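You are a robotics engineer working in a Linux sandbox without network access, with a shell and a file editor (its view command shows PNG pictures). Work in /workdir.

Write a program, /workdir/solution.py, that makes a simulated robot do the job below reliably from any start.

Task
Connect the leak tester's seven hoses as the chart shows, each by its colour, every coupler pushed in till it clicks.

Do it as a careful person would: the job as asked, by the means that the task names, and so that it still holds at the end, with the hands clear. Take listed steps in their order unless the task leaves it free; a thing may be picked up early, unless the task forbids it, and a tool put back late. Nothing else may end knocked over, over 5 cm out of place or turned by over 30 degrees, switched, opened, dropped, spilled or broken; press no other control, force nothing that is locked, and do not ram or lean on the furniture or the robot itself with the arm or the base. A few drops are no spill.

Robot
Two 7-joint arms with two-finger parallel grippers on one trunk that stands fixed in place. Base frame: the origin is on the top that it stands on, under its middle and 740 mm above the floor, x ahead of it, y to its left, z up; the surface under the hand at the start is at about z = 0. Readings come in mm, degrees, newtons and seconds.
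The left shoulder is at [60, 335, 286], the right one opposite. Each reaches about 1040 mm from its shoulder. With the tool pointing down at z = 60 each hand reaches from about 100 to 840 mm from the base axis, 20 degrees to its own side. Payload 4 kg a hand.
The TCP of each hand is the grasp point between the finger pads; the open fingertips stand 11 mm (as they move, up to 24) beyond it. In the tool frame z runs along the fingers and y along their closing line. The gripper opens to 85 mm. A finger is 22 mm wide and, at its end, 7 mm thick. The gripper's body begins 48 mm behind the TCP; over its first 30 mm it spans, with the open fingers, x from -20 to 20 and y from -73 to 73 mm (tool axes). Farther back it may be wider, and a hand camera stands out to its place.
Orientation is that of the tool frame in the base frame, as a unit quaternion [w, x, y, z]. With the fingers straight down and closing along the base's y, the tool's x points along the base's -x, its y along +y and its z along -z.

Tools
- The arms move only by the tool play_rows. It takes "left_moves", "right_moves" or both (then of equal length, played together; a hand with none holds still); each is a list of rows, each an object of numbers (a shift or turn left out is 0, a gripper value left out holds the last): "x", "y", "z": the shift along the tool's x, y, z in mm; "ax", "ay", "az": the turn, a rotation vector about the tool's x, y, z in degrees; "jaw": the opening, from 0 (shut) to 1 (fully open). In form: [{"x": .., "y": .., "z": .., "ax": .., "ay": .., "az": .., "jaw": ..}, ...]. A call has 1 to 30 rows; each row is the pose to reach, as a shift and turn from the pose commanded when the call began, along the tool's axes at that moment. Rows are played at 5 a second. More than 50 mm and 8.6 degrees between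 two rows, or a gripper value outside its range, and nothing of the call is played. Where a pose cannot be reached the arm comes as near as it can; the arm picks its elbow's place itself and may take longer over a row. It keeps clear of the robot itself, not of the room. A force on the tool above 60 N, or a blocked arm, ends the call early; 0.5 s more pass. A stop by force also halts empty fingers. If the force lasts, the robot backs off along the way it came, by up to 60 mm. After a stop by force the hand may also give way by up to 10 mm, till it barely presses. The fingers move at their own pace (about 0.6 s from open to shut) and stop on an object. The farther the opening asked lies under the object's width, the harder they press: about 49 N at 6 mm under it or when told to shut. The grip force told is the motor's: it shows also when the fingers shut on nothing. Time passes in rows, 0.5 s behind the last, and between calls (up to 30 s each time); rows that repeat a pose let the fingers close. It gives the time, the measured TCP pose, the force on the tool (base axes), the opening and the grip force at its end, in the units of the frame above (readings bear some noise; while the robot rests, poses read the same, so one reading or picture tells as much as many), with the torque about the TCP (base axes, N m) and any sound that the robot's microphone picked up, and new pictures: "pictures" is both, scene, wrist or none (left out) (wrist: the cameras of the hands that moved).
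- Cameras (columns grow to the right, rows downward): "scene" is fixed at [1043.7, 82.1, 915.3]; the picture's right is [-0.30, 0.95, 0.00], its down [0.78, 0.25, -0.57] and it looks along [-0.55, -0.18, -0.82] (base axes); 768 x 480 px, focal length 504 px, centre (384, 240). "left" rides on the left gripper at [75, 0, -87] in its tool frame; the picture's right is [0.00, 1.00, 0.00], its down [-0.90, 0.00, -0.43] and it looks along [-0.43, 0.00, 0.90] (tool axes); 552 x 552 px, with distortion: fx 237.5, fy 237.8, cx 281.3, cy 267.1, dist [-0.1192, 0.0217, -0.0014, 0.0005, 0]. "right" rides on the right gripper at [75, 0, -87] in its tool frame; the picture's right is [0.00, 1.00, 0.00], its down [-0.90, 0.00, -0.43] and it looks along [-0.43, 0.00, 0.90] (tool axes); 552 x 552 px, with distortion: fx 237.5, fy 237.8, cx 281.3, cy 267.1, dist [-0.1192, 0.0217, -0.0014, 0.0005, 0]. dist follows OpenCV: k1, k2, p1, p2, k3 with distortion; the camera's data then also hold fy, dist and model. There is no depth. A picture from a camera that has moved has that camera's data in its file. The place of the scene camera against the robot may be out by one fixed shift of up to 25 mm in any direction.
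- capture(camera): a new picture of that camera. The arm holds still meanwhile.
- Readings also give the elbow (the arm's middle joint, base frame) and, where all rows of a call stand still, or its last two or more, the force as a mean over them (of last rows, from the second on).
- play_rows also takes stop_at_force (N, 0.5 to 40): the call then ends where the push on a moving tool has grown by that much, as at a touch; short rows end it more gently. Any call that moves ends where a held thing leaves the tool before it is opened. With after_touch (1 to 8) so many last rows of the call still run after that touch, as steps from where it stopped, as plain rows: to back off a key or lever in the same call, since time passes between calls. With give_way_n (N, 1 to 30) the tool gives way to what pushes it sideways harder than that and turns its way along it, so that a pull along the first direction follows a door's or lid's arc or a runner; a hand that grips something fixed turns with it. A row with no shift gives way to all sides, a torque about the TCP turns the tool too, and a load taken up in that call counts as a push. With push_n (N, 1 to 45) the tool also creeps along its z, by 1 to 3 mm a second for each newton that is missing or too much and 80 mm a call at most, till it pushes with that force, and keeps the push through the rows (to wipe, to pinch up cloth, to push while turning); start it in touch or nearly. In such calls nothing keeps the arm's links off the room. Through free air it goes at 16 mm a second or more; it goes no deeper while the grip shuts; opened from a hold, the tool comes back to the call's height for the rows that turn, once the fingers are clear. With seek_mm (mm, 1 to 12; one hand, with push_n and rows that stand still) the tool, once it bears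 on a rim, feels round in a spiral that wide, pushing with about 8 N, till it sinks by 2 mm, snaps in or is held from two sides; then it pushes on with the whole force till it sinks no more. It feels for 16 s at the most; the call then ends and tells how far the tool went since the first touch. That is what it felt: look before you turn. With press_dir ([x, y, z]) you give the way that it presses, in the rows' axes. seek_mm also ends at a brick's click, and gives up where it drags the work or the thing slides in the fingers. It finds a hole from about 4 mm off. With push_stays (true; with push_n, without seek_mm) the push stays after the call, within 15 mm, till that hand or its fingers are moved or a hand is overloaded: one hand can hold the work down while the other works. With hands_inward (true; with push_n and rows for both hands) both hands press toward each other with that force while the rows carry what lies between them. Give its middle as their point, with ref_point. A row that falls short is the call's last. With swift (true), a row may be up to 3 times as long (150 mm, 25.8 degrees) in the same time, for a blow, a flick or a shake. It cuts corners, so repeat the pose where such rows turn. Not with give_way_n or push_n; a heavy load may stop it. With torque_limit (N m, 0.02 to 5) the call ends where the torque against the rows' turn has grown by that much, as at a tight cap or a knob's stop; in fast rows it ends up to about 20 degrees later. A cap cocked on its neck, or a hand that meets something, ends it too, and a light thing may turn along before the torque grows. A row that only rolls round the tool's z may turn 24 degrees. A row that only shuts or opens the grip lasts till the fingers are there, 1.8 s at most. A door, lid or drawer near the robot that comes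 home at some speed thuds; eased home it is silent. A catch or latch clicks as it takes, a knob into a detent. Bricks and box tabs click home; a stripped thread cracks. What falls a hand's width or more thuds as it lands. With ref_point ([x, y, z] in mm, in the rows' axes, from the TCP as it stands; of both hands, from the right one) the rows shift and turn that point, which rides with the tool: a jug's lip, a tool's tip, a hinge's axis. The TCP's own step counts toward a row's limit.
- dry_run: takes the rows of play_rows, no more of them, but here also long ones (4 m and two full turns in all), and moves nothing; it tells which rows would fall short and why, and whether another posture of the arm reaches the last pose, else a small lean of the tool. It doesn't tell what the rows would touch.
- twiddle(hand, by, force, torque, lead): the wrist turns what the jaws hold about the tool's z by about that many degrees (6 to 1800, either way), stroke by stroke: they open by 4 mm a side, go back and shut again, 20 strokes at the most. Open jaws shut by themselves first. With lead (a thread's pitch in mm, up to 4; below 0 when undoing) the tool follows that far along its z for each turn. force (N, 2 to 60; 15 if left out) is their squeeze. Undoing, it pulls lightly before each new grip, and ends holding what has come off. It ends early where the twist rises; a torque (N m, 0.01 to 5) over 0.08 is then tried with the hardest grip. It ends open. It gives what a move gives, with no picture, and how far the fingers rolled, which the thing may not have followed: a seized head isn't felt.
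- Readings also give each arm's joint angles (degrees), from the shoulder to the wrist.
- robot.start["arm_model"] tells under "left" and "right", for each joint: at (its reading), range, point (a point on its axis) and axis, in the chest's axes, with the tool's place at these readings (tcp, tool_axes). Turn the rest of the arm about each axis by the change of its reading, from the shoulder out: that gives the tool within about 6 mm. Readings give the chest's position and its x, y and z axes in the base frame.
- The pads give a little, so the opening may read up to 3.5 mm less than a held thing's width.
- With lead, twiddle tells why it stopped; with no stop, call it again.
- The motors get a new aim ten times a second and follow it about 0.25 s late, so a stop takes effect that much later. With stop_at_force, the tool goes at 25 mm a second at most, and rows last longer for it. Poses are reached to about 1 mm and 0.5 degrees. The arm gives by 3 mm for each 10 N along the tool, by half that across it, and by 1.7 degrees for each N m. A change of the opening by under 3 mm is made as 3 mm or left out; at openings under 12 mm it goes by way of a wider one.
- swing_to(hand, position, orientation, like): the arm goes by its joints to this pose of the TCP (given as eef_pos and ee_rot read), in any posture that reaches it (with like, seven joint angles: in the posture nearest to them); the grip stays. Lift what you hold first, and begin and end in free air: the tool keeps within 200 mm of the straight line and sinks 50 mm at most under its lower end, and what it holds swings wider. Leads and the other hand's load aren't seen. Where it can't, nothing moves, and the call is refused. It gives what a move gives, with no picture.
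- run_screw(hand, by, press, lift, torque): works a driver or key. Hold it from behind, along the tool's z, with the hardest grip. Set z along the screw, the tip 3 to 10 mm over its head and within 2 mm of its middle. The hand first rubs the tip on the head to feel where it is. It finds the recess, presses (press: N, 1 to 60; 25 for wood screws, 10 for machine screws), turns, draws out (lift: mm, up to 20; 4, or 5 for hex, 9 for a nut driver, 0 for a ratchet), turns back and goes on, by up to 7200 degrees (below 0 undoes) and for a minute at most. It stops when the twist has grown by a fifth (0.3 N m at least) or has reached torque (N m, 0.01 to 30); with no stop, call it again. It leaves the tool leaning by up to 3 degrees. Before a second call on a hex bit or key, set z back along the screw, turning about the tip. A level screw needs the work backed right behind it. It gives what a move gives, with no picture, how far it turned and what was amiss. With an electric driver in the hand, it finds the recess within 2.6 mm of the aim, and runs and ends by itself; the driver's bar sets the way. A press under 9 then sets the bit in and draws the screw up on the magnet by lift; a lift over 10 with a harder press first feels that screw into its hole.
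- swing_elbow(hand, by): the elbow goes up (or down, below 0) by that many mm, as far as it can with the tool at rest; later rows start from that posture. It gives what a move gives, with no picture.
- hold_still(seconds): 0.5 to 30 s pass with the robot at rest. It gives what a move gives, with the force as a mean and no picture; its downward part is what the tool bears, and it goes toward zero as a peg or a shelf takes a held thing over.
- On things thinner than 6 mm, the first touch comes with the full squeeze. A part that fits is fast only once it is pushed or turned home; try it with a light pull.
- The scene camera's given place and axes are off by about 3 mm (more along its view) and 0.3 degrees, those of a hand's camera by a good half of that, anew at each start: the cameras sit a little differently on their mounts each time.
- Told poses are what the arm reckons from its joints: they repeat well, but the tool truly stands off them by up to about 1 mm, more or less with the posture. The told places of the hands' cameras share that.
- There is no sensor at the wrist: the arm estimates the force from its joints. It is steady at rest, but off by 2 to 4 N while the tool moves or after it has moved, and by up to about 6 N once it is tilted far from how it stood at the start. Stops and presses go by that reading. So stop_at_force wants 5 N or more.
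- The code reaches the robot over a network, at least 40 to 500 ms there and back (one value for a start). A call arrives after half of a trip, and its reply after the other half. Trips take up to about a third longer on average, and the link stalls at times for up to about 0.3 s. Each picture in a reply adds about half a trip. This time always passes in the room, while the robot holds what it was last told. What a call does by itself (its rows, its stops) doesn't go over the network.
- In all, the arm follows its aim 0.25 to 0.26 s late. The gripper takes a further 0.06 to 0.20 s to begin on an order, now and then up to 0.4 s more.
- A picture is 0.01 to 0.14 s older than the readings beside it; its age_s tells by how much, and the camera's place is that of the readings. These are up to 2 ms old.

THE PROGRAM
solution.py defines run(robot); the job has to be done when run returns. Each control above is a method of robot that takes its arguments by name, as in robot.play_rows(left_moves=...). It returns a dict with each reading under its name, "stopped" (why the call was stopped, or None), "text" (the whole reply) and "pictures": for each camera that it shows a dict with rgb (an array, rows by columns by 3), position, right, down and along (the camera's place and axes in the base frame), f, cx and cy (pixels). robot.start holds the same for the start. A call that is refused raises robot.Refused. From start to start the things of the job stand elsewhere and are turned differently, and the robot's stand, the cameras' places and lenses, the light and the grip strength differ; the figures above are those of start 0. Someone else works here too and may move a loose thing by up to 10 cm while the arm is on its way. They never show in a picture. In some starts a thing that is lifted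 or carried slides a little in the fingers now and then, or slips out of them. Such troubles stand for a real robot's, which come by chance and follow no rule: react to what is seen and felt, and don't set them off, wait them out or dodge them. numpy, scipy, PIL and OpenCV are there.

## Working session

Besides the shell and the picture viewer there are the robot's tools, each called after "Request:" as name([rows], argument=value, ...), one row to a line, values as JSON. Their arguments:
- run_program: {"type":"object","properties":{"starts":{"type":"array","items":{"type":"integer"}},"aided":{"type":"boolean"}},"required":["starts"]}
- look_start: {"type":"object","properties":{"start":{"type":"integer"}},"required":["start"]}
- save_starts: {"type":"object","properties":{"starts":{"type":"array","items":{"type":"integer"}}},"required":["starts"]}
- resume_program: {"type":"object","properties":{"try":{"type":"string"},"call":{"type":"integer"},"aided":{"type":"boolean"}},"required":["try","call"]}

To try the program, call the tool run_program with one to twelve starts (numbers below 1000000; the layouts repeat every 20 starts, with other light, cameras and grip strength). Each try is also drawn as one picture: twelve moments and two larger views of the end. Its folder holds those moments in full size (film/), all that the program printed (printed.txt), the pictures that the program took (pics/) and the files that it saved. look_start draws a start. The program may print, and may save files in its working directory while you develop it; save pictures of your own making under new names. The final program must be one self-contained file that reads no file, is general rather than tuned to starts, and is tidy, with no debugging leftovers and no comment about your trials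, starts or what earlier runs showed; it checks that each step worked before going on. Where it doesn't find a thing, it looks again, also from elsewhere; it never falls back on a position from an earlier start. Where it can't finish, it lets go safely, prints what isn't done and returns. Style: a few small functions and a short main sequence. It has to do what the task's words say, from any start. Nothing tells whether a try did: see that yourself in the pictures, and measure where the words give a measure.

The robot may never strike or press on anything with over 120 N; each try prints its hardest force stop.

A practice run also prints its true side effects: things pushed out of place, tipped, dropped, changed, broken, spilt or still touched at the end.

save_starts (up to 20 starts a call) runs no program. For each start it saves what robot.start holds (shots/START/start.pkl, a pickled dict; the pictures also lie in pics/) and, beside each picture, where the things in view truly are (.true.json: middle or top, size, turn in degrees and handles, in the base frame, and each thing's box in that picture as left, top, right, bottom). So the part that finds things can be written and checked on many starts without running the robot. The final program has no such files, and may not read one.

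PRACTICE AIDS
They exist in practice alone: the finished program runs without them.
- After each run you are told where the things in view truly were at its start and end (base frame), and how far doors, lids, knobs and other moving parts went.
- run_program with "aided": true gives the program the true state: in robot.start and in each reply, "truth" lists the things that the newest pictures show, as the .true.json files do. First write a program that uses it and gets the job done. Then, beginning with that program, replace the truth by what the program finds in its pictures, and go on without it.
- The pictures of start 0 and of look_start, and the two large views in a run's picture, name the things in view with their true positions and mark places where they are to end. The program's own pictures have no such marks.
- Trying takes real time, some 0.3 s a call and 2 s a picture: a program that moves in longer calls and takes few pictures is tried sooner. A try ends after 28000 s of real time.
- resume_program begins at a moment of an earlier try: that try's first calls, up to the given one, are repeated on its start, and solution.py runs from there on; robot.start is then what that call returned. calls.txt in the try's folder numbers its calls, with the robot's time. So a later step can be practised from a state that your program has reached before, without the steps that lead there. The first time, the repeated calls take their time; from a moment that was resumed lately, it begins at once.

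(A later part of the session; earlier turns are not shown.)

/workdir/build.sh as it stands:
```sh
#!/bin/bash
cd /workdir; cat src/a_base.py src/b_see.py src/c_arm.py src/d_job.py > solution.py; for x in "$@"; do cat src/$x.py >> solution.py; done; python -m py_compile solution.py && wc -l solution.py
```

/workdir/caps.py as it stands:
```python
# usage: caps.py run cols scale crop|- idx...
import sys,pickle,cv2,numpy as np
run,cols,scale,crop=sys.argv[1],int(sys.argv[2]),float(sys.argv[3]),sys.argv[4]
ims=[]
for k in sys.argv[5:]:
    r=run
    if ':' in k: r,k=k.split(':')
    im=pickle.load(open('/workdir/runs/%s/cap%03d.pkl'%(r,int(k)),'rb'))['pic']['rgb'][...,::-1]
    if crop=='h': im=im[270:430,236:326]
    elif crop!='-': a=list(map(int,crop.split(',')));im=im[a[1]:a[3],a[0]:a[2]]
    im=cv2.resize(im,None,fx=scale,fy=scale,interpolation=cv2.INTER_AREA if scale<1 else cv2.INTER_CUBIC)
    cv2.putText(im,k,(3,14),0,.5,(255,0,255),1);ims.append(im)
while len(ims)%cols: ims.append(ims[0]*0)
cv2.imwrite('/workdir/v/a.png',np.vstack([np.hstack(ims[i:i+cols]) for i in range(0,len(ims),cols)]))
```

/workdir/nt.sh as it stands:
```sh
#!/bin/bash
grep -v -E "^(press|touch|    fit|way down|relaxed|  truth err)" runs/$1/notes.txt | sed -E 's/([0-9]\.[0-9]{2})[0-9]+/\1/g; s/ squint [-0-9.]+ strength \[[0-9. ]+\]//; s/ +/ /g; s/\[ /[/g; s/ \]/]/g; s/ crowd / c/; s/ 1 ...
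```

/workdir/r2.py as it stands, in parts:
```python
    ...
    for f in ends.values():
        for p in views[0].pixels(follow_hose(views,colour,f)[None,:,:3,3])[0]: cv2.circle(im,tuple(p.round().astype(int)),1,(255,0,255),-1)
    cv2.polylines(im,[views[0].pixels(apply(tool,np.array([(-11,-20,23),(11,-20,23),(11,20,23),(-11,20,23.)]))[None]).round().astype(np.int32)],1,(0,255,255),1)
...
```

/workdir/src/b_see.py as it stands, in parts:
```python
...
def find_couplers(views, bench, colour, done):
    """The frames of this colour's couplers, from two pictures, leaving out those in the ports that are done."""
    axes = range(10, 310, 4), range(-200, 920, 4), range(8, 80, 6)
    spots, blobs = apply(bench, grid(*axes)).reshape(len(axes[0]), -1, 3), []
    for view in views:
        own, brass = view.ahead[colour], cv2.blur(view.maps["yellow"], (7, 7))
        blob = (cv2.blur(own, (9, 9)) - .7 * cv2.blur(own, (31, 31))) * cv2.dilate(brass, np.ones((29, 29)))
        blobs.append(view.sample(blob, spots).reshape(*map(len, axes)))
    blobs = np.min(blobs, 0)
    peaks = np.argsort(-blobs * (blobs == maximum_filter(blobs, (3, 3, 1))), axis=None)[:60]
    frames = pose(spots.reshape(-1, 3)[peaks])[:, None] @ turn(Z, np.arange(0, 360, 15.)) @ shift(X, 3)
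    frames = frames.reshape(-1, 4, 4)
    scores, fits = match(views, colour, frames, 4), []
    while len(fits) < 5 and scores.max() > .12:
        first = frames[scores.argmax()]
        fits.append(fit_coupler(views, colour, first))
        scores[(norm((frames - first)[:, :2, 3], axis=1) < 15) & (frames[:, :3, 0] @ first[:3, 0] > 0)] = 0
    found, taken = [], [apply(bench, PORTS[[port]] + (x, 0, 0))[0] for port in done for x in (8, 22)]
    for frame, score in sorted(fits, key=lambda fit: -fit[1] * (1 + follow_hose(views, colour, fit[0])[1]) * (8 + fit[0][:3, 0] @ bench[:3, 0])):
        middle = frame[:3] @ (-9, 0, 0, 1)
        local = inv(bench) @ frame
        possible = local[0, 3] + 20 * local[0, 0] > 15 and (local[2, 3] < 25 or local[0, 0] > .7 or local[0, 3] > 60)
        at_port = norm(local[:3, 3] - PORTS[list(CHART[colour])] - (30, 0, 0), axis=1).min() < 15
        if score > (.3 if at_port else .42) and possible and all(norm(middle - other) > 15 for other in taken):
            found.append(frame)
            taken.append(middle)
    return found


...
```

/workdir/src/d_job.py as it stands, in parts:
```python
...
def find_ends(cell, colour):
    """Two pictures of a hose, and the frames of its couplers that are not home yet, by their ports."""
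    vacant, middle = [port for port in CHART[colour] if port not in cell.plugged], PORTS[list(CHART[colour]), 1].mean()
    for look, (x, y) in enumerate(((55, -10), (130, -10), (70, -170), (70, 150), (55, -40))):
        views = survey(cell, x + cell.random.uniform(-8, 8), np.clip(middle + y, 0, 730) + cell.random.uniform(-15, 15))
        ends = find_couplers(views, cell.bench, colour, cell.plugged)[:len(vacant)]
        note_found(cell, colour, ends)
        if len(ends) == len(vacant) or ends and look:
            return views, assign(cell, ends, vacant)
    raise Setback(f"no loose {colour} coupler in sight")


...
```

```bash
cd /workdir && sed -i 's/follow_hose(views,colour,f)\[None/follow_hose(views,colour,f)[0][None/' r2.py && python r2.py 2>&1 | cut -c1-150 | tail -30 && sed -i 's/s\/\\] \\\[(\[0-9\]+)\\] found\/,\\1]\/;/s\/\\] \\[[0-9]+\\] \\[([0-9]+)\\] found\/,\\1]\/;/' nt.sh && grep -o 'found[^;]*;' nt.sh; sed -i 's/Two pictures of a hose/Pictures of a hose/' src/d_job.py; sed -i 's/from two pictures, leaving/leaving/' src/b_see.py; ./build.sh x_log; df -h /workdir | tail -1
```

```text
lay down 75.0 626.0 -25.0 4.8
   time 2.6 1.2
012_start4 red {13: (array([127., 536.,   8.]), -26), 11: (array([131., 504.,   8.]), 34)}
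plan 13 18 r [26.8 22.2] [ 0 -4 10  0] crowd 1.00
plan 11 18 r [26.4 21.2] [ 0 -4  5  0] crowd 0.99
plan 13 480 r [22.2 16.9] [-25   0  40   3] crowd 0.49
lay down 75.0 626.0 -25.0 4.0
   time 4.0 1.2
012_start10 orange {10: (array([ 42., 471.,   8.]), 21), 7: (array([ 43., 468.,  20.]), 135)}
plan 10 18 l [inf inf] [ 0 -4  0  0] crowd 1.00
plan 7 18 l [inf inf] [ 0 -4  0  0] crowd 1.00
plan 10 480 r [10.9  9.1] [ 0  0 10  6] crowd 0.00
lay down 135.0 561.0 -25.0 7.2
   time 4.5 1.9
012_start3 green {8: (array([ 28., 475.,   8.]), -43)}
plan 8 18 l [inf inf] [ 0 -4  0  0] crowd 0.45
plan 8 480 l [6.2 6.2] [ 0  0 10  1] crowd 0.00
lay down 105.0 460.0 -25.0 5.1
   time 4.3 1.6
012_start0 yellow {12: (array([ 69., 609.,   8.]), -34)}
plan 12 18 r [30.2 25.9] [ 0  0 35  0] crowd 0.94
plan 12 480 r [7.8 7.2] [ 0  0 10  1] crowd 0.00
lay down 90.0 564.0 -25.0 5.8
   time 3.7 1.4
012_start1 white {1: (array([173., 135.,   8.]), 24), 3: (array([155., 256.,   8.]), -12)}
plan 1 18 r [inf 3.1] [ 0 -4 10  0] crowd 0.04
plan 3 18 r [25.9 17.5] [ 0 -4  5  0] crowd 0.88
plan 1 480 r [6.2 4.3] [0 0 0 1] crowd 0.00
lay down 135.0 165.0 25.0 2.1
   time 3.6 1.5
found/,\1]/;
930 solution.py
/dev/vda        252G  4.2G   77G   6% /
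```

Request:
run_program(starts=[12,13,14,15,16,17,18,19], aided=true)

```text
start 12: the program ran to its end; ended at 936 s after 524 calls; force stops 0; side effects: none; picture: runs/018_start12/film.png
truly, at the start (base frame, mm): blue hose middle [356.0, -331.0, 3.0]; blue coupler middle [253.0, -334.0, 8.0], turned 77.0 degrees; blue coupler middle [265.0, -284.0, 8.0], turned 77.0 degrees; white hose middle [438.0, -291.0, 4.0]; white coupler middle [338.0, -268.0, 8.0], turned 62.0 degrees; white coupler middle [362.0, -222.0, 8.0], turned 62.0 degrees; black hose middle [488.0, -155.0, 4.0]; black coupler middle [386.0, -142.0, 8.0], turned 68.0 degrees; black coupler middle [405.0, -94.0, 8.0], turned 69.0 degrees; green hose middle [562.0, -73.0, 4.0]; green coupler middle [462.0, -51.0, 8.0], turned 63.0 degrees; green coupler middle [486.0, -5.0, 8.0], turned 63.0 degrees; orange hose middle [696.0, -58.0, 3.0]; orange coupler middle [596.0, -38.0, 8.0], turned 64.0 degrees; orange coupler middle [619.0, 9.0, 8.0], turned 64.0 degrees; yellow hose middle [765.0, 15.0, 3.0]
truly, at the end (base frame, mm): blue hose middle [288.0, -285.0, 35.0]; blue coupler middle [179.0, -258.0, 50.0], turned 45.0 degrees; blue coupler middle [261.0, -176.0, 50.0], turned 45.0 degrees; white hose middle [325.0, -247.0, 31.0]; white coupler middle [220.0, -217.0, 50.0], turned 46.0 degrees; white coupler middle [298.0, -140.0, 49.0], turned 46.0 degrees; black hose middle [424.0, -152.0, 35.0]; black coupler middle [334.0, -103.0, 50.0], turned 45.0 degrees; black coupler middle [376.0, -62.0, 50.0], turned 46.0 degrees; green hose middle [520.0, -51.0, 31.0]; green coupler middle [412.0, -25.0, 50.0], turned 46.0 degrees; green coupler middle [490.0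, 53.0, 50.0], turned 45.0 degrees; orange hose middle [573.0, 8.0, 40.0]; orange coupler middle [449.0, 12.0, 50.0], turned 45.0 degrees; orange coupler middle [568.0, 130.0, 50.0], turned 43.0 degrees; yellow hose middle [650.0, 86.0, 36.0]
not connected: [] tries 14 pops 0

start 13: the program ran to its end; ended at 1917 s after 920 calls; force stops 0; side effects: none; picture: runs/018_start13/film.png
truly, at the start (base frame, mm): blue hose middle [308.0, -356.0, 3.0]; blue coupler middle [214.0, -315.0, 8.0], turned 51.0 degrees; blue coupler middle [247.0, -274.0, 8.0], turned 51.0 degrees; white hose middle [428.0, -310.0, 4.0]; white coupler middle [337.0, -262.0, 8.0], turned 48.0 degrees; white coupler middle [372.0, -224.0, 8.0], turned 48.0 degrees; black hose middle [416.0, -216.0, 3.0]; black coupler middle [335.0, -151.0, 8.0], turned 34.0 degrees; black coupler middle [378.0, -122.0, 8.0], turned 34.0 degrees; green hose middle [559.0, -117.0, 5.0]; green coupler middle [458.0, -90.0, 8.0], turned 62.0 degrees; green coupler middle [486.0, -48.0, 8.0], turned 62.0 degrees; orange hose middle [627.0, -118.0, 5.0]; orange coupler middle [570.0, -34.0, 8.0], turned 21.0 degrees; orange coupler middle [615.0, -17.0, 8.0], turned 22.0 degrees; yellow hose middle [680.0, 7.0, 4.0]
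truly, at the end (base frame, mm): blue hose middle [287.0, -285.0, 35.0]; blue coupler middle [179.0, -258.0, 50.0], turned 45.0 degrees; blue coupler middle [261.0, -176.0, 49.0], turned 45.0 degrees; white hose middle [325.0, -247.0, 31.0]; white coupler middle [220.0, -217.0, 50.0], turned 46.0 degrees; white coupler middle [298.0, -140.0, 50.0], turned 45.0 degrees; black hose middle [428.0, -147.0, 34.0]; black coupler middle [335.0, -103.0, 49.0], turned 44.0 degrees; black coupler middle [376.0, -62.0, 50.0], turned 45.0 degrees; green hose middle [521.0, -45.0, 23.0]; green coupler middle [413.0, -25.0, 50.0], turned 46.0 degrees; green coupler middle [491.0, 53.0, 50.0], turned 47.0 degrees; orange hose middle [619.0, 15.0, 25.0]; orange coupler middle [519.0, 3.0, 10.0], turned 55.0 degrees; orange coupler middle [568.0, 130.0, 50.0], turned 44.0 degrees; yellow hose middle [651.0, 86.0, 36.0]
not connected: [7] tries 35 pops 0

start 14: the program ran to its end; ended at 968 s after 607 calls; force stops 0; side effects: none; picture: runs/018_start14/film.png
truly, at the start (base frame, mm): blue hose middle [861.0, -102.0, 3.0]; blue coupler middle [779.0, -164.0, 8.0], turned 113.0 degrees; blue coupler middle [759.0, -117.0, 8.0], turned 113.0 degrees; white hose middle [752.0, 16.0, 4.0]; white coupler middle [708.0, -77.0, 8.0], turned 140.0 degrees; white coupler middle [668.0, -43.0, 8.0], turned 140.0 degrees; black hose middle [675.0, 73.0, 4.0]; black coupler middle [628.0, -18.0, 8.0], turned 138.0 degrees; black coupler middle [590.0, 16.0, 8.0], turned 138.0 degrees; green hose middle [526.0, 145.0, 10.0]; green coupler middle [526.0, 47.0, 8.0], turned 168.0 degrees; green coupler middle [476.0, 56.0, 8.0], turned 169.0 degrees; orange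 hose middle [620.0, 205.0, 3.0]; orange coupler middle [548.0, 133.0, 8.0], turned 121.0 degrees; orange coupler middle [521.0, 178.0, 8.0], turned 121.0 degrees; yellow hose middle [400.0, 249.0, 3.0]
truly, at the end (base frame, mm): blue hose middle [709.0, -136.0, 35.0]; blue coupler middle [682.0, -245.0, 50.0], turned 135.0 degrees; blue coupler middle [601.0, -163.0, 50.0], turned 134.0 degrees; white hose middle [672.0, -98.0, 33.0]; white coupler middle [643.0, -203.0, 50.0], turned 134.0 degrees; white coupler middle [564.0, -127.0, 50.0], turned 135.0 degrees; black hose middle [578.0, -3.0, 33.0]; black coupler middle [527.0, -90.0, 50.0], turned 135.0 degrees; black coupler middle [486.0, -48.0, 49.0], turned 137.0 degrees; green hose middle [482.0, 91.0, 41.0]; green coupler middle [449.0, -12.0, 49.0], turned 135.0 degrees; green coupler middle [371.0, 66.0, 50.0], turned 135.0 degrees; orange hose middle [388.0, 117.0, 102.0]; orange coupler middle [412.0, 25.0, 51.0], turned 137.0 degrees; orange coupler middle [294.0, 143.0, 51.0], turned 133.0 degrees; yellow hose middle [337.0, 226.0, 33.0]
not connected: [] tries 17 pops 0

start 15: the program ran to its end; ended at 1312 s after 683 calls; force stops 0; side effects: none; picture: runs/018_start15/film.png
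truly, at the start (base frame, mm): blue hose middle [399.0, -443.0, 3.0]; blue coupler middle [323.0, -373.0, 8.0], turned 33.0 degrees; blue coupler middle [367.0, -345.0, 8.0], turned 33.0 degrees; white hose middle [389.0, -243.0, 4.0]; white coupler middle [289.0, -222.0, 8.0], turned 64.0 degrees; white coupler middle [312.0, -176.0, 8.0], turned 64.0 degrees; black hose middle [501.0, -223.0, 4.0]; black coupler middle [419.0, -161.0, 8.0], turned 38.0 degrees; black coupler middle [460.0, -129.0, 8.0], turned 38.0 degrees; green hose middle [519.0, -104.0, 4.0]; green coupler middle [430.0, -52.0, 8.0], turned 45.0 degrees; green coupler middle [467.0, -15.0, 8.0], turned 45.0 degrees; orange hose middle [663.0, -31.0, 3.0]; orange coupler middle [566.0, 2.0, 8.0], turned 57.0 degrees; orange coupler middle [595.0, 45.0, 8.0], turned 57.0 degrees; yellow hose middle [767.0, -7.0, 3.0]
truly, at the end (base frame, mm): blue hose middle [287.0, -286.0, 34.0]; blue coupler middle [179.0, -259.0, 49.0], turned 43.0 degrees; blue coupler middle [261.0, -176.0, 50.0], turned 45.0 degrees; white hose middle [324.0, -247.0, 30.0]; white coupler middle [220.0, -217.0, 50.0], turned 46.0 degrees; white coupler middle [298.0, -140.0, 49.0], turned 45.0 degrees; black hose middle [425.0, -150.0, 33.0]; black coupler middle [335.0, -103.0, 49.0], turned 44.0 degrees; black coupler middle [376.0, -62.0, 50.0], turned 45.0 degrees; green hose middle [520.0, -53.0, 33.0]; green coupler middle [412.0, -25.0, 49.0], turned 44.0 degrees; green coupler middle [490.0, 53.0, 50.0], turned 45.0 degrees; orange hose middle [576.0, 15.0, 31.0]; orange coupler middle [450.0, 12.0, 50.0], turned 47.0 degrees; orange coupler middle [568.0, 130.0, 49.0], turned 45.0 degrees; yellow hose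 middle [650.0, 89.0, 32.0]
not connected: [] tries 21 pops 0

start 16: the program ran to its end; ended at 991 s after 564 calls; force stops 0; side effects: none; picture: runs/018_start16/film.png
truly, at the start (base frame, mm): blue hose middle [343.0, -417.0, 3.0]; blue coupler middle [254.0, -367.0, 8.0], turned 46.0 degrees; blue coupler middle [290.0, -330.0, 8.0], turned 46.0 degrees; white hose middle [404.0, -314.0, 4.0]; white coupler middle [313.0, -267.0, 8.0], turned 48.0 degrees; white coupler middle [347.0, -228.0, 8.0], turned 48.0 degrees; black hose middle [523.0, -209.0, 4.0]; black coupler middle [423.0, -186.0, 8.0], turned 62.0 degrees; black coupler middle [448.0, -140.0, 8.0], turned 62.0 degrees; green hose middle [534.0, -127.0, 4.0]; green coupler middle [462.0, -54.0, 8.0], turned 29.0 degrees; green coupler middle [507.0, -28.0, 8.0], turned 29.0 degrees; orange hose middle [667.0, -114.0, 3.0]; orange coupler middle [575.0, -68.0, 8.0], turned 49.0 degrees; orange coupler middle [609.0, -29.0, 8.0], turned 49.0 degrees; yellow hose middle [763.0, 13.0, 4.0]
truly, at the end (base frame, mm): blue hose middle [287.0, -285.0, 32.0]; blue coupler middle [179.0, -258.0, 49.0], turned 44.0 degrees; blue coupler middle [261.0, -176.0, 50.0], turned 45.0 degrees; white hose middle [327.0, -245.0, 29.0]; white coupler middle [220.0, -217.0, 50.0], turned 45.0 degrees; white coupler middle [298.0, -140.0, 50.0], turned 45.0 degrees; black hose middle [426.0, -150.0, 33.0]; black coupler middle [335.0, -103.0, 49.0], turned 44.0 degrees; black coupler middle [376.0, -62.0, 50.0], turned 45.0 degrees; green hose middle [520.0, -53.0, 33.0]; green coupler middle [412.0, -25.0, 49.0], turned 44.0 degrees; green coupler middle [490.0, 53.0, 50.0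], turned 45.0 degrees; orange hose middle [573.0, 9.0, 34.0]; orange coupler middle [449.0, 12.0, 49.0], turned 45.0 degrees; orange coupler middle [568.0, 130.0, 50.0], turned 43.0 degrees; yellow hose middle [650.0, 87.0, 34.0]
not connected: [] tries 15 pops 0

start 17: the program ran to its end; ended at 1921 s after 998 calls; force stops 0; side effects: none; picture: runs/018_start17/film.png
truly, at the start (base frame, mm): blue hose middle [400.0, -401.0, 21.0]; blue coupler middle [300.0, -391.0, 8.0], turned 79.0 degrees; blue coupler middle [318.0, -348.0, 10.0], turned 147.0 degrees; white hose middle [417.0, -347.0, 4.0]; white coupler middle [359.0, -261.0, 8.0], turned 18.0 degrees; white coupler middle [410.0, -246.0, 8.0], turned 22.0 degrees; black hose middle [479.0, -255.0, 4.0]; black coupler middle [413.0, -176.0, 8.0], turned 25.0 degrees; black coupler middle [460.0, -154.0, 8.0], turned 25.0 degrees; green hose middle [561.0, -139.0, 4.0]; green coupler middle [474.0, -86.0, 8.0], turned 44.0 degrees; green coupler middle [511.0, -50.0, 8.0], turned 44.0 degrees; orange hose middle [641.0, -82.0, 4.0]; orange coupler middle [566.0, -13.0, 8.0], turned 32.0 degrees; orange coupler middle [610.0, 15.0, 9.0], turned 34.0 degrees; yellow hose middle [657.0, 0.0, 5.0]
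truly, at the end (base frame, mm): blue hose middle [285.0, -276.0, 59.0]; blue coupler middle [179.0, -258.0, 50.0], turned -132.0 degrees; blue coupler middle [261.0, -176.0, 50.0], turned -135.0 degrees; white hose middle [283.0, -263.0, 48.0]; white coupler middle [221.0, -218.0, 49.0], turned 46.0 degrees; white coupler middle [299.0, -142.0, 50.0], turned 44.0 degrees; black hose middle [426.0, -150.0, 32.0]; black coupler middle [335.0, -103.0, 49.0], turned 45.0 degrees; black coupler middle [376.0, -62.0, 50.0], turned 45.0 degrees; green hose middle [521.0, -52.0, 35.0]; green coupler middle [413.0, -25.0, 49.0], turned 44.0 degrees; green coupler middle [490.0, 53.0, 50.0], turned 45.0 degrees; orange hose middle [576.0, 13.0, 42.0]; orange coupler middle [450.0, 12.0, 50.0], turned 46.0 degrees; orange coupler middle [568.0, 131.0, 50.0], turned 45.0 degrees; yellow hose middle [652.0, 96.0, 41.0]
not connected: [] tries 30 pops 0

start 18: the program ran to its end; ended at 1059 s after 586 calls; force stops 0; side effects: none; picture: runs/018_start18/film.png
truly, at the start (base frame, mm): blue hose middle [240.0, -378.0, 3.0]; blue coupler middle [151.0, -328.0, 8.0], turned 46.0 degrees; blue coupler middle [187.0, -291.0, 8.0], turned 46.0 degrees; white hose middle [403.0, -247.0, 3.0]; white coupler middle [318.0, -220.0, 8.0], turned 75.0 degrees; white coupler middle [331.0, -169.0, 8.0], turned 75.0 degrees; black hose middle [488.0, -267.0, 3.0]; black coupler middle [417.0, -193.0, 8.0], turned 29.0 degrees; black coupler middle [463.0, -168.0, 8.0], turned 29.0 degrees; green hose middle [465.0, -144.0, 3.0]; green coupler middle [360.0, -134.0, 8.0], turned 44.0 degrees; green coupler middle [398.0, -98.0, 8.0], turned 43.0 degrees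; orange hose middle [652.0, -104.0, 3.0]; orange coupler middle [588.0, -24.0, 8.0], turned 24.0 degrees; orange coupler middle [635.0, -3.0, 8.0], turned 24.0 degrees; yellow hose middle [687.0, 42.0, 3.0]
truly, at the end (base frame, mm): blue hose middle [288.0, -285.0, 38.0]; blue coupler middle [179.0, -258.0, 50.0], turned 45.0 degrees; blue coupler middle [261.0, -176.0, 50.0], turned 45.0 degrees; white hose middle [310.0, -258.0, 38.0]; white coupler middle [221.0, -217.0, 50.0], turned 47.0 degrees; white coupler middle [298.0, -140.0, 49.0], turned 45.0 degrees; black hose middle [427.0, -150.0, 36.0]; black coupler middle [336.0, -103.0, 50.0], turned 46.0 degrees; black coupler middle [376.0, -61.0, 50.0], turned 46.0 degrees; green hose middle [532.0, -30.0, 49.0]; green coupler middle [413.0, -25.0, 49.0], turned 45.0 degrees; green coupler middle [490.0, 53.0, 50.0], turned 44.0 degrees; orange hose middle [573.0, 10.0, 35.0]; orange coupler middle [449.0, 12.0, 49.0], turned 45.0 degrees; orange coupler middle [568.0, 131.0, 50.0], turned 44.0 degrees; yellow hose middle [651.0, 88.0, 32.0]
not connected: [] tries 17 pops 0

start 19: the program ran to its end; ended at 928 s after 539 calls; force stops 0; side effects: none; picture: runs/018_start19/film.png
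truly, at the start (base frame, mm): blue hose middle [346.0, -368.0, 3.0]; blue coupler middle [261.0, -310.0, 8.0], turned 41.0 degrees; blue coupler middle [300.0, -276.0, 8.0], turned 41.0 degrees; white hose middle [398.0, -274.0, 3.0]; white coupler middle [313.0, -217.0, 8.0], turned 43.0 degrees; white coupler middle [342.0, -191.0, 8.0], turned 48.0 degrees; black hose middle [460.0, -237.0, 3.0]; black coupler middle [402.0, -160.0, 8.0], turned 19.0 degrees; black coupler middle [431.0, -136.0, 8.0], turned 27.0 degrees; green hose middle [613.0, -130.0, 4.0]; green coupler middle [511.0, -127.0, 8.0], turned 74.0 degrees; green coupler middle [525.0, -77.0, 8.0], turned 74.0 degrees; orange hose middle [584.0, -49.0, 3.0]; orange coupler middle [488.0, -15.0, 8.0], turned 56.0 degrees; orange coupler middle [517.0, 28.0, 8.0], turned 56.0 degrees; yellow hose middle [664.0, 10.0, 3.0]
truly, at the end (base frame, mm): blue hose middle [287.0, -285.0, 33.0]; blue coupler middle [179.0, -258.0, 50.0], turned 45.0 degrees; blue coupler middle [261.0, -176.0, 49.0], turned 45.0 degrees; white hose middle [322.0, -250.0, 36.0]; white coupler middle [220.0, -217.0, 50.0], turned 45.0 degrees; white coupler middle [297.0, -140.0, 50.0], turned 44.0 degrees; black hose middle [425.0, -150.0, 33.0]; black coupler middle [335.0, -103.0, 50.0], turned 45.0 degrees; black coupler middle [376.0, -62.0, 50.0], turned 45.0 degrees; green hose middle [521.0, -52.0, 32.0]; green coupler middle [413.0, -25.0, 49.0], turned 45.0 degrees; green coupler middle [491.0, 52.0, 50.0], turned 45.0 degrees; orange hose middle [573.0, 9.0, 34.0]; orange coupler middle [449.0, 12.0, 50.0], turned 45.0 degrees; orange coupler middle [568.0, 130.0, 50.0], turned 44.0 degrees; yellow hose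 middle [651.0, 87.0, 36.0]
not connected: [] tries 15 pops 0
```

```bash
cd /workdir && ./nt.sh 018_start13 | cut -c1-420; grep -c leant runs/018_start*/log.txt
```

```text
== red 0|[4,8] [79 775 8]y-19 [63 726 8]y-19|PLUGGED 11
== red 0|[42,46] [95 741 8]y-51|p 13 l X c0.00|p 13 Sr [9.3 6.9] [-25 0 30 1] c0.00|shut 0.2 3.6 a0 26|lay down 75 666 -25 5.4|!! regrip
== red 1|[66,70] [72 684 8]y-31|PLUGGED 13
== yellow 0|[104,108] [108 593 8]y-18 [94 544 8]y-18|PLUGGED 12
== yellow 0|[142,146] [85 557 8]y41|PLUGGED 9
== orange 0|[183,187] [170 476 8]y-23 [149 432 8]y-25|PLUGGED 10
== orange 0|[223,227] [100 425 8]y45|p 7 r [25.3 15.3] [0 0 10 0] c0.81|[229] hover [0.5 2.8] 1 0.78|shut -0.5 6.8 a14 30|lay down 105 471 25 3|!! regrip
== orange 1|[244,248] [61 456 8]y24|p 7 l X c1.00|p 7 Sr [6.6 3.2] [0 0 10 2] c0.00|shut -0.3 4.3 a0 26|lay down 105 411 25 2.6|!! regrip
== orange 2|[264,268] [108 405 8]y50|p 7 r [29.4 19.3] [0 0 15 0] c1.00|p 7 Sr [5.5 2.9] [0 0 10 1] c0.07|shut -0.5 4.3 a0 26|lay down 105 450 25 2.3|!! regrip
== orange 3|[284,288] [95 445 8]y38|p 7 r [31.3 19.9] [0 0 15 0] c0.99|[290] hover [1. 2.3] 0 0.77|!! something is in the fingers' way
== orange 4|[300,304] [94 444 8]y36|p 7 r [30.1 20.1] [0 0 10 0] c0.99|p 7 Sr [7.1 4.2] [0 0 10 1] c0.00|shut -0.7 4.3 a0 26|lay down 105 474 25 2.9|!! regrip
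== orange 5|[320,324] [97 470 8]y34|p 7 r [33.4 20.5] [0 4 15 0] c0.99|[326] hover [0.8 1.8] 2 0.76|!! something is in the fingers' way
== orange 6|[336,340] [94 469 8]y33|p 7 r [31.6 21.6] [0 0 5 0] c0.99|p 7 Sr [7.3 4.2] [0 0 10 3] c0.00|shut 0.1 6 a0 26|lay down 75 394 25 2.9|!! regrip
== orange 7|[356,360] [84 385 8]y47|p 7 r [28.9 19.8] [0 -4 5 0] c1.00|[362] hover [0.7 3.5] 0 0.81|!! something is in the fingers' way
== green 0|[372,376] [140 339 8]y56 [98 374 8]y79|PLUGGED 6
== green 0|[409,413] [43 359 8]y71|p 8 l X c0.96|p 8 Sr [5.1 3.3] [-25 0 10 2] c0.00|shut -0.6 4 a0 26|lay down 120 389 25 3.8|!! regrip
== green 1|[429,433] [101 444 8]y-15|PLUGGED 8
== black 0|[464,468] [77 236 8]y-12 [68 184 8]y-11|PLUGGED 5
== black 0|[498,502] [72 193 8]y29|PLUGGED 4
== white 0|[531,535] [149 111 8]y2 [147 161 8]y-2|PLUGGED 1
== white 0|[568,572] [117 165 8]y-53|PLUGGED 3
== blue 0|[606,610] [99 -13 8]y7 [93 39 8]y7|PLUGGED 2
== blue 0|[643,647] [102 -8 8]y47|PLUGGED 0
== orange 8|[678,682] [59 444 8]y-23|p 7 r [17.8 7.4] [0 0 35 0] c0.00|p 7 Sr [7.7 5.2] [0 0 20 1] c0.00|shut 0.9 0 a14 26|!! EMPTY
== orange 9|[694,698] [72 461 8]y-38|p 7 r [inf 19.8] [0 4 35 0] c0.00|[700] hover [1.3 -2.] 0 0.35|shut 2.4 0 a-27 30|!! EMPTY
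== orange 10|[711,715] [57 443 8]y-22|p 7 r [20.3 8.4] [0 4 15 0] c0.00|p 7 Sr [7.2 5.7] [0 0 0 1] c0.00|shut 3.3 0 a-14 26|!! EMPTY
== orange 11|[727,731]|[733,737]|[740,744] [53 440 8]y-13|p 7 r [25.6 17.6] [0 0 0 0] c0.31|[746] hover [0.7 -4.7] -8 0.4|!! something is in the fingers' way
== orange 12|[754,758] [55 437 8]y-24|p 7 r [17. 6.1] [0 -4 15 0] c0.00|p 7 Sr [7.1 5.4] [25 0 10 1] c0.00|shut 3.4 0 a14 26|!! EMPTY
== orange 13|[770,774] [60 448 8]y-25|p 7 r [18.8 9.5] [0 4 5 0] c0.00|[776] hover [0.3 -1.2] 0 0.64|shut 2.8 32.9 a27 30|caught [-0.1 -5.1 -0.8] [-5.9 -10.8 -3.1]|!! EMPTY
== orange 14|[791,795] [74 460 8]y-28|p 7 r [inf 13.1] [0 4 35 0] c0.00|p 7 Sr [7.7 6.2] [0 0 0 2] c0.00|shut -0.3 5.5 a14 26|lay down 120 475 0 2.9|!! regrip
== orange 15|[811,815] [80 434 8]y-4|p 7 r [17.8 6.4] [0 0 15 0] c0.16|[817] hover [-1. -0.5] 0 0.72|!! something is in the fingers' way
== orange 16|[827,831]|[833,837] [77 448 8]y-22|p 7 r [16.6 6.5] [0 4 10 0] c0.00|p 7 Sr [6.7 5.2] [0 0 10 0] c0.00|[839] hover [0.5 -1.] 3 0.42|shut 3.7 0 a14 30|!! EMPTY
== orange 17|[850,854] [71 455 8]y-23|p 7 r [27.4 10.1] [0 0 25 0] c0.00|[856] hover [-0. -0.5] 5 0.37|shut 2.3 0 a27 30|!! EMPTY
== orange 18|[867,871] [71 461 8]y-29|p 7 r [inf 14.4] [0 0 35 0] c0.00|p 7 Sr [6.6 5.] [25 0 0 1] c0.00|shut 3.2 0 a14 26|!! EMPTY
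== orange 19|[883,887] [68 458 8]y-22|p 7 r [inf 20.4] [0 -4 25 0] c0.01|[889] hover [1.2 -1.2] 2 0.46|shut 6.2 0 a-27 30|!! EMPTY
== orange 20|[900,904] [59 440 8]y-18|p 7 r [19.6 8.2] [0 4 15 0] c0.00|p 7 Sr [9.4 6.5] [0 0 20 2] c0.00|shut -0.9 6 a14 26|lay down 105 470 0 2.8|!! regrip|not connected: [7] tries 35 pops 0|
runs/018_start12/log.txt:2
runs/018_start13/log.txt:0
runs/018_start14/log.txt:0
runs/018_start15/log.txt:0
runs/018_start16/log.txt:0
runs/018_start17/log.txt:0
runs/018_start18/log.txt:0
runs/018_start19/log.txt:0
```

View /workdir/runs/018_start13/film.png

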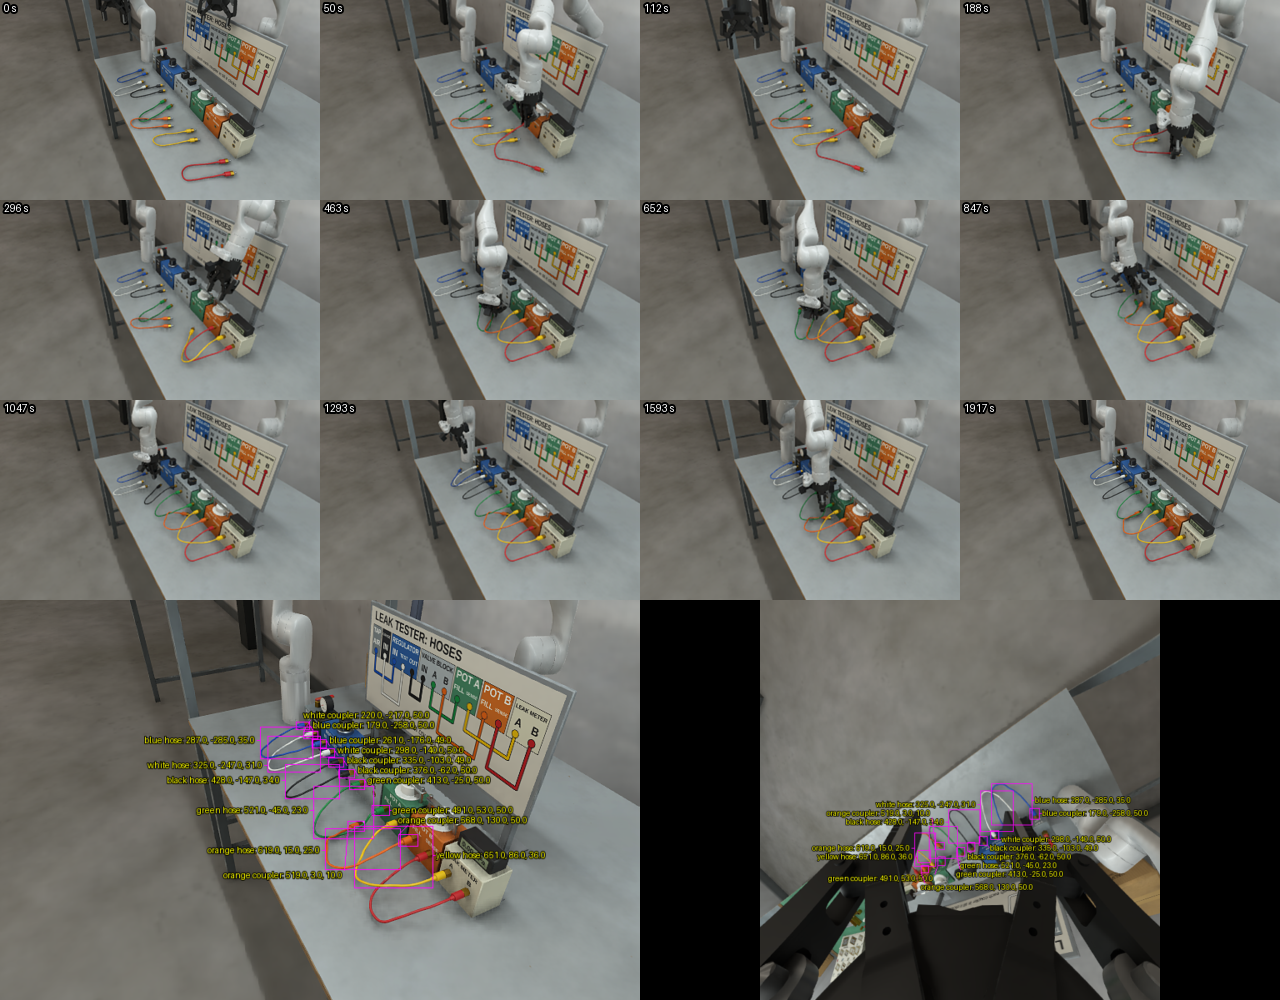

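```bash
cd /workdir && python caps.py 018_start13 4 0.85 40,0,512,330 183 223 244 264 284 300 320 336 356 409 678 754; grep -B2 -A2 leant runs/018_start12/log.txt | cut -c1-330
```

```text
52 play_ l 98.4 [ 72.6 714.5  46.5] [  6  63 -18  53  25  65  67] [-0.  -0.4  0.6] 0.0  []
53 play_ l 99.9 [ 91.9 732.2  48.8] [  7  67 -18  42  24  70  70] [-0.  -1.6 -0.1] 30.0  []
54 play_ l 101.7 [ 93.4 736.1  29.5] [  7  69 -18  42  24  68  70] [ 0.9 -1.6  0. ] 30.0  ['the left upper arm leant on something, up to 7 N']
55 play_ l 103.0 [ 92.3 735.5  27.1] [  7  69 -18  43  25  68  70] [ 0.1 -1.7  0.7] 15.1  ['the left upper arm leant on something, up to 7 N']
56 play_ l 106.8 [ 92.2 734.7 101.5] [  7  64 -19  39  23  76  72] [ 0.9 -0.2 -0.8] 15.1  []
57 swing l 108.4 [ 84.2 728.2 102.1] [12 61 -6 45 13 72 62] [ 2.3 -2.2 -0.3] 15.1  []
```

View /workdir/v/a.png

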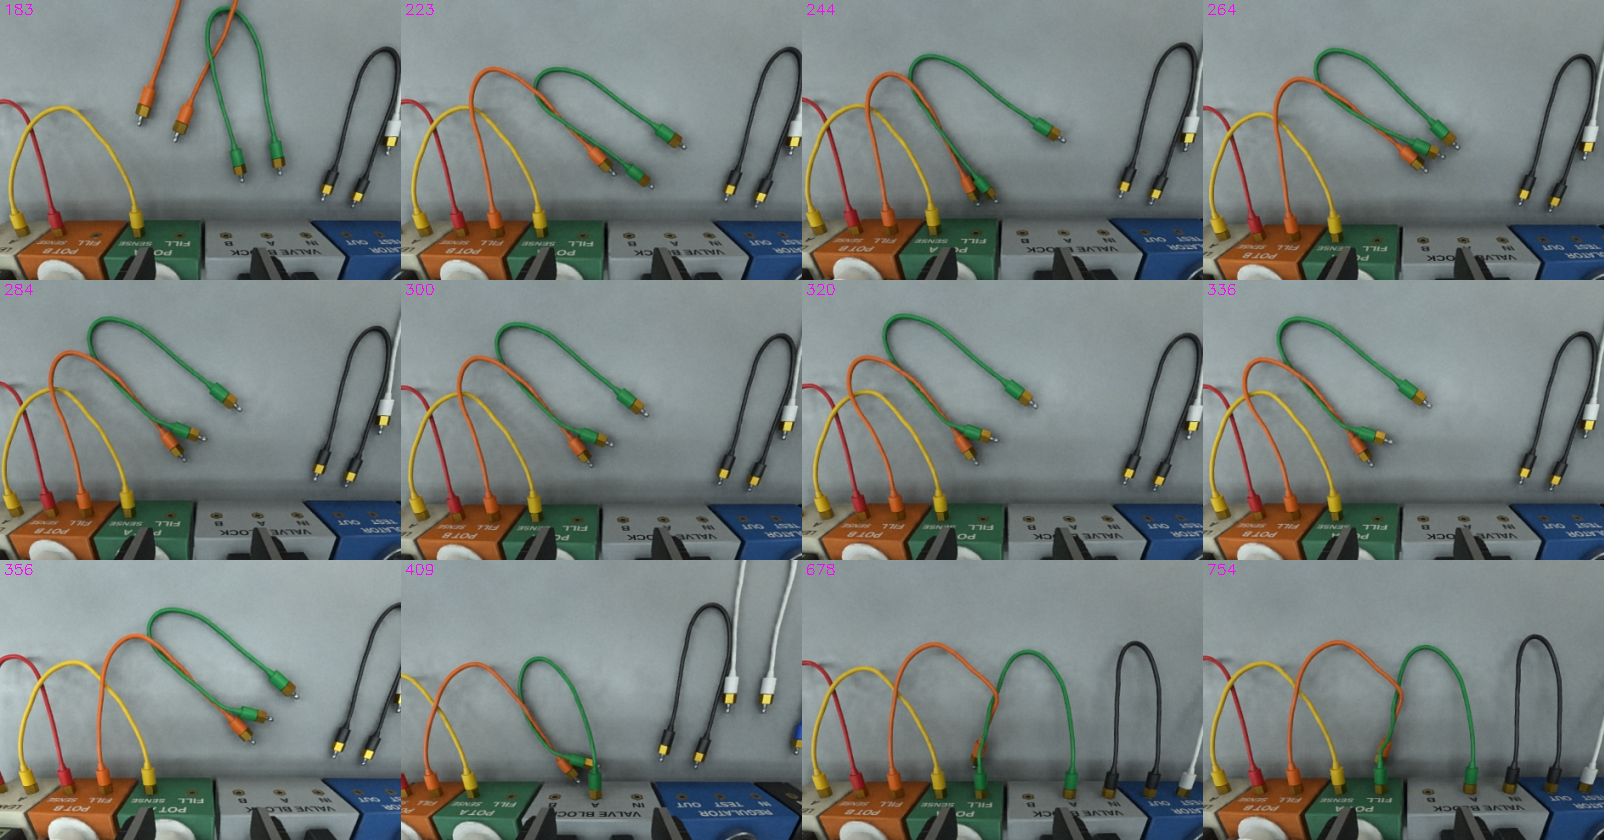

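```bash
cd /workdir && for i in 12 14 15 16 17 18 19; do echo "# $i"; ./nt.sh 018_start$i | grep -v -E "^== [a-z]+ 0\|[^!]*PLUGGED [0-9]+$" | cut -c1-260; done
```

```text
# 12
== blue 0|[490,494] [124 8 8]y59|PLUGGED 0|not connected: [] tries 14 pops 0|
# 14
== blue 0|[5,9] [171 32 8]y-23 [152 -16 8]y-22|p 2 l X c0.00|p 0 l X c0.00|p 2 Sr [7.9 5.9] [0 0 -20 1] c0.00|shut 0.1 3.6 a0 26|lay down 75 107 -25 5.3|!! regrip
== blue 1|[25,29] [76 102 8]y-14 [110 -30 8]y29|PLUGGED 2
== blue 0|[59,63] [106 -28 8]y55|p 0 l X c0.00|p 0 Sl [7. 9.4] [25 0 30 1] c0.00|shut -0.2 3.6 a0 26|lay down 75 47 25 5|!! regrip
== blue 1|[83,87] [75 31 8]y32|PLUGGED 0
== yellow 0|[472,476] [84 533 8]y43|PLUGGED 9|caught [0.8 1.1 -8.] [19.5 6.8 -19.7]|caught [0.1 -2.3 -9.5] [-0.2 6.7 -19.4]|caught [-0.7 -3.3 -9.4] [-16.7 -7.1 -18.9]|caught [2.5 -1.1 -8.9] [-2.9 9.5 -19.1]|caught [-0.8 -0.1 -8.8] [12.2 21. -19.9]
== red 0|[568] !! it found no way there; nothing moved
== red 1|[571,575] [126 710 8]y-62|PLUGGED 13|not connected: [] tries 17 pops 0|
# 15
== red 0|[3,7] [92 702 8]y32 [64 745 8]y32|p 11 l X c0.00|p 13 l X c0.00|p 11 Sl [4.3 7.8] [0 0 -10 1] c0.00|shut -0.2 3.9 a0 26|lay down 75 627 25 4.8|!! regrip
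== red 1|[23,27] [62 741 8]y-7 [76 626 8]y25|PLUGGED 11
== yellow 0|[95,99] [164 594 8]y16 [178 544 8]y17|p 12 l X c0.00|p 9 r [inf 21.3] [0 4 5 0] c0.93|p 12 Sl [3.8 6.] [0 0 -20 1] c0.00|shut -0.1 3.7 a0 26|lay down 75 639 25 6.6|!! regrip
== yellow 1|[115,119] [174 547 8]y43 [121 297 9]y-83t-28|p 12 l X c0.62|p 9 r [28.8 23.5] [0 -4 10 0] c1.00|p 12 Sl [4.6 5.9] [0 0 -20 1] c0.00|shut -0 3.7 a0 26|lay down 75 457 25 6.2|!! regrip
== yellow 2|[135,139] [76 460 8]y32|[141,145] [76 460 8]y32 [68 627 8]y151|p 9 r [9.9 5.4] [0 0 15 0] c0.00|p 12 l X c0.00|p 9 Sl [4.7 5.] [0 0 -10 1] c0.00|shut -0.4 3.7 a14 26|lay down 90 475 50 2.6|!! regrip
== yellow 3|[161,165] [89 486 8]y30|[167,171] [90 486 8]y30 [66 629 8]y160|p 9 r [17.3 12.4] [0 -4 10 0] c0.44|p 12 l X c0.00|[177] hover [-1.8 1.] 0 0.5|!! something is in the fingers' way
== yellow 4|[188,192] [87 485 8]y30 [74 625 8]y-20|p 9 r [12.9 3.4] [0 0 10 0] c0.05|p 12 r [inf 17.6] [0 4 25 0] c0.02|p 9 Sr [9.6 7.4] [0 0 0 5] c0.00|shut 0.2 4.4 a0 26|lay down 120 485 25 2.2|!! regrip
== yellow 5|[208,212] [126 470 8]y37 [111 598 8]y-14|PLUGGED 12
== yellow 0|[250,254] [145 493 8]y74|p 9 r [11.8 3.5] [0 0 5 0] c0.00|[256] hover [0.3 0.8] 2 0.62|shut -0.1 15.2 a14 30|[270] port [3.4 -1.4] 1.05|!! has not clicked yet
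== yellow 1|[292,296] [39 493 48]y4t-12|PLUGGED 9
== blue 0|[649,653] [143 1 8]y67|PLUGGED 0|not connected: [] tries 21 pops 0|
# 16
== red 0|[5,9] [206 698 8]y28 [230 653 8]y29|p 13 l X c0.00|p 11 l X c0.48|p 11 Sr [9.2 7.6] [25 0 -30 1] c0.00|shut 0.1 3.6 a0 26|lay down 75 638 25 5.7|!! regrip
== red 1|[29,33] [88 634 8]y34 [57 713 8]y18|PLUGGED 11
== yellow 0|[150,154] [142 616 8]y-72|PLUGGED 12|caught [1.1 0.3 -8.4] [2.2 -12.3 -19.8]
== blue 0|[528,532] [142 -16 8]y68|PLUGGED 0|not connected: [] tries 15 pops 0|
# 17
== red 0|[4,8] [172 651 8]y-11 [181 701 8]y-11|p 11 l X c0.00|p 13 l X c0.00|p 11 Sl [5.3 10.3] [25 0 -20 1] c0.00|shut -0.1 3.7 a0 26|lay down 75 636 0 5|!! regrip
== red 1|[24,28] [103 739 8]y-21 [81 635 8]y5|PLUGGED 11
== red 0|[60,64] [99 731 8]y-53|p 13 l X c0.00|p 13 Sr [9.3 6.9] [-25 0 30 1] c0.00|shut -0.1 3.7 a0 26|lay down 75 671 -25 5.4|!! regrip
== red 1|[84,88] [78 686 8]y-36|PLUGGED 13
== yellow 0|[168,172] [44 562 8]y9|p 9 l X c0.00|p 9 Sr [9.1 5.2] [-25 0 20 1] c0.04|shut -0.6 3.9 a14 26|lay down 75 517 0 3.3|!! regrip
== yellow 1|[188,192] [76 503 8]y22|PLUGGED 9
== orange 0|[266,270] [84 485 30]y43t4|p 10 r [22.8 14.3] [0 0 15 0] c0.46|[272] hover [1.5 1.5] 0 0.61|shut 0.6 15.2 a27 30|lay down 120 442 25 3.9|!! the hose is caught
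== orange 1|[290,294] [88 506 8]y-25|p 10 r [13.4 4.7] [0 0 15 0] c0.00|[296] hover [1.5 -1.5] -1 0.48|shut 0.3 15.6 a40 30|[309] port [-13.8 8.] 0.36|lay down 135 483 0 4.6|!! the coupler does not find the hole
== orange 2|[335,339] [130 485 8]y-41|p 10 r [13.1 4.6] [0 0 5 0] c0.00|p 10 Sr [6.9 3.7] [0 0 0 1] c0.00|shut -0.4 3.7 a0 26|lay down 120 455 -25 2.5|!! regrip
== orange 3|[355,359] [115 461 8]y-28|PLUGGED 10
== blue 0|[660,664] [88 51 8]y81|p 0 r [inf 10.4] [0 4 35 0] c0.00|[666] hover [4.3 2.2] -2 0.43|shut -0.1 15.6 a-27 26|lay down 150 38 25 3.7|caught [-15.6 12.6 -0.1] [11. 53.4 -0.1]|!! the hose is caught
== blue 1|[690,694] [63 44 8]y49|p 0 l X c0.00|p 0 Sr [8.3 6.] [-25 0 20 1] c0.02|shut 2.9 0 a0 26|!! EMPTY
== blue 2|[706,710] [76 43 8]y59|p 0 l X c0.00|p 0 Sr [7. 4.8] [0 0 10 1] c0.00|shut -0 3.7 a0 26|lay down 135 43 25 6|caught [-18. 11.2 -3.1] [15.4 26.7 -2.9]|caught [-13.3 3.7 -6.] [-24.8 9.2 -8.]|caught [0.6 1. -2.2] [-5.7 27. -17.8]|!! regrip
== blue 3|[736,740] [90 46 8]y68|p 0 r [inf 9.9] [0 0 35 0] c0.00|[742] hover [3.2 2.8] 0 0.38|shut -0.4 15.6 a27 30|lay down 135 52 0 3.4|caught [-10.6 6.6 -0.9] [16.1 4.9 -1.4]|caught [-10.7 2.9 -2.7] [-14.6 3.1 -4.7]|!! the hose is caught
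== blue 4|[771,775] [112 35 8]y69|p 0 r [21.7 4.1] [0 0 10 0] c0.00|p 0 Sr [7.3 2.8] [0 0 10 1] c0.00|shut 0.4 3.7 a-14 26|lay down 105 50 25 4.9|caught [1.5 1.3 -1.1] [21.3 2.2 -9.6]|!! regrip
== blue 5|[795,799] [109 37 8]y70|p 0 r [18.8 5.6] [0 -4 15 0] c0.00|[801] hover [-0.2 2.] -2 0.66|shut 0.2 15.2 a-14 30|lay down 120 51 25 4.4|caught [-12.2 8.1 -5.9] [18.6 24.2 -7.5]|caught [-4.5 2.7 -4.2] [-4.8 8. -12.5]|!! the hose is caught
== blue 6|[829,833] [77 44 8]y54|p 0 r [inf 11.] [0 4 35 0] c0.00|p 0 Sr [7. 4.8] [0 0 10 1] c0.00|shut -0 3.9 a0 26|lay down 135 44 25 5.1|caught [-18.2 11.9 -3.] [5.4 -0.7 -2.7]|caught [-16.6 10.3 -7.5] [-3. 23.3 -7.2]|!! regrip
== blue 7|[856,860] [122 56 8]y81|p 0 r [16.3 3.9] [0 4 15 0] c0.00|[863] hover [0.2 2.5] -1 0.65|shut 0.2 15.6 a-14 30|[878] port [-0.2 -2.7] 0.53|lay down 165 27 0 5.3|caught [-10.5 12.1 -3.5] [16.2 30.7 -4.3]|caught [-13.5 10. -6.8] [10.9 18.4 -7.5]|caught 
== blue 8|[914,918] [105 41 8]y67|p 0 r [21.3 7.3] [0 -4 15 0] c0.00|p 0 Sr [7.8 4.8] [-25 0 10 1] c0.00|shut 2.4 0 a-14 26|!! EMPTY
== blue 9|[931,935] [84 46 8]y55|p 0 r [inf 14.8] [0 0 25 0] c0.00|[937] hover [-0.3 1.8] -4 0.52|shut -0.7 15.2 a-14 26|[951] port [-2.5 -2.6] 0.74|!! has not clicked yet
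== blue 10|[973,977] [29 0 48]y3t-16|PLUGGED 0|not connected: [] tries 30 pops 0|
# 18
== red 0|[4,8] [92 716 8]y14 [79 766 8]y15|p 11 l X c0.00|p 13 l X c0.01|p 11 Sl [5.1 10.8] [25 0 -20 1] c0.00|shut 0.4 3.5 a0 26|lay down 75 656 0 4.4|!! regrip
== red 1|[24,28] [62 763 8]y-8 [80 641 8]y29|PLUGGED 11
== yellow 0|[130,134] [65 564 8]y27|p 9 l X c0.00|p 9 Sl [4.8 9.2] [-25 0 0 1] c0.00|shut -0.1 3.5 a14 26|lay down 75 519 25 2.8|!! regrip
== yellow 1|[150,154] [80 514 8]y48|PLUGGED 9
== black 0|[386,390] [87 203 8]y33|p 4 r [28. 18.] [0 0 10 0] c0.99|p 4 Sr [4.4 1.3] [0 0 10 1] c0.00|shut -0.6 4 a0 26|lay down 135 218 25 4.5|!! regrip
== black 1|[406,410] [133 216 8]y60|PLUGGED 4
== blue 0|[553,557] [87 -13 8]y48|PLUGGED 0|not connected: [] tries 17 pops 0|
# 19
== red 0|[4,8] [118 693 8]y6 [112 744 8]y6|p 11 l X c0.00|p 13 l X c0.00|p 11 Sl [4.8 10.1] [25 0 -20 1] c0.00|shut 0 3.7 a0 26|lay down 75 618 25 3.4|!! regrip
== red 1|[24,28] [62 750 8]y-9 [79 620 8]y31|PLUGGED 11
== blue 0|[505,509] [87 -1 8]y48|PLUGGED 0|not connected: [] tries 15 pops 0|
```

```bash
cd /workdir && python caps.py 018_start17 4 0.85 40,0,512,330 516 586 624 660 690 771 856 973 266 290 018_start15:95 018_start15:115 2>&1 | tail -1; grep -o "^\[[0-9]*\]" runs/018_start17/notes.txt | tr -d '[]' | tr '\n' ' '
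```

```text
FileNotFoundError: [Errno 2] No such file or directory: '/workdir/runs/018_start17/cap516.pkl'
4 24 30 43 60 84 94 107 124 134 149 168 188 194 207 225 231 248 266 272 290 296 309 335 355 361 376 394 400 415 433 439 452 471 477 492 509 515 527 545 552 567 583 589 604 621 627 645 660 666 690 706 736 742 771 795 801 829 856 863 878 914 931 937 951 973 981 
```

```bash
cd /workdir && python caps.py 018_start17 4 0.85 40,0,512,330 545 583 621 660 690 771 856 973 266 290 018_start15:95 018_start15:115 2>&1 | tail -1
```

```text
(no output)
```

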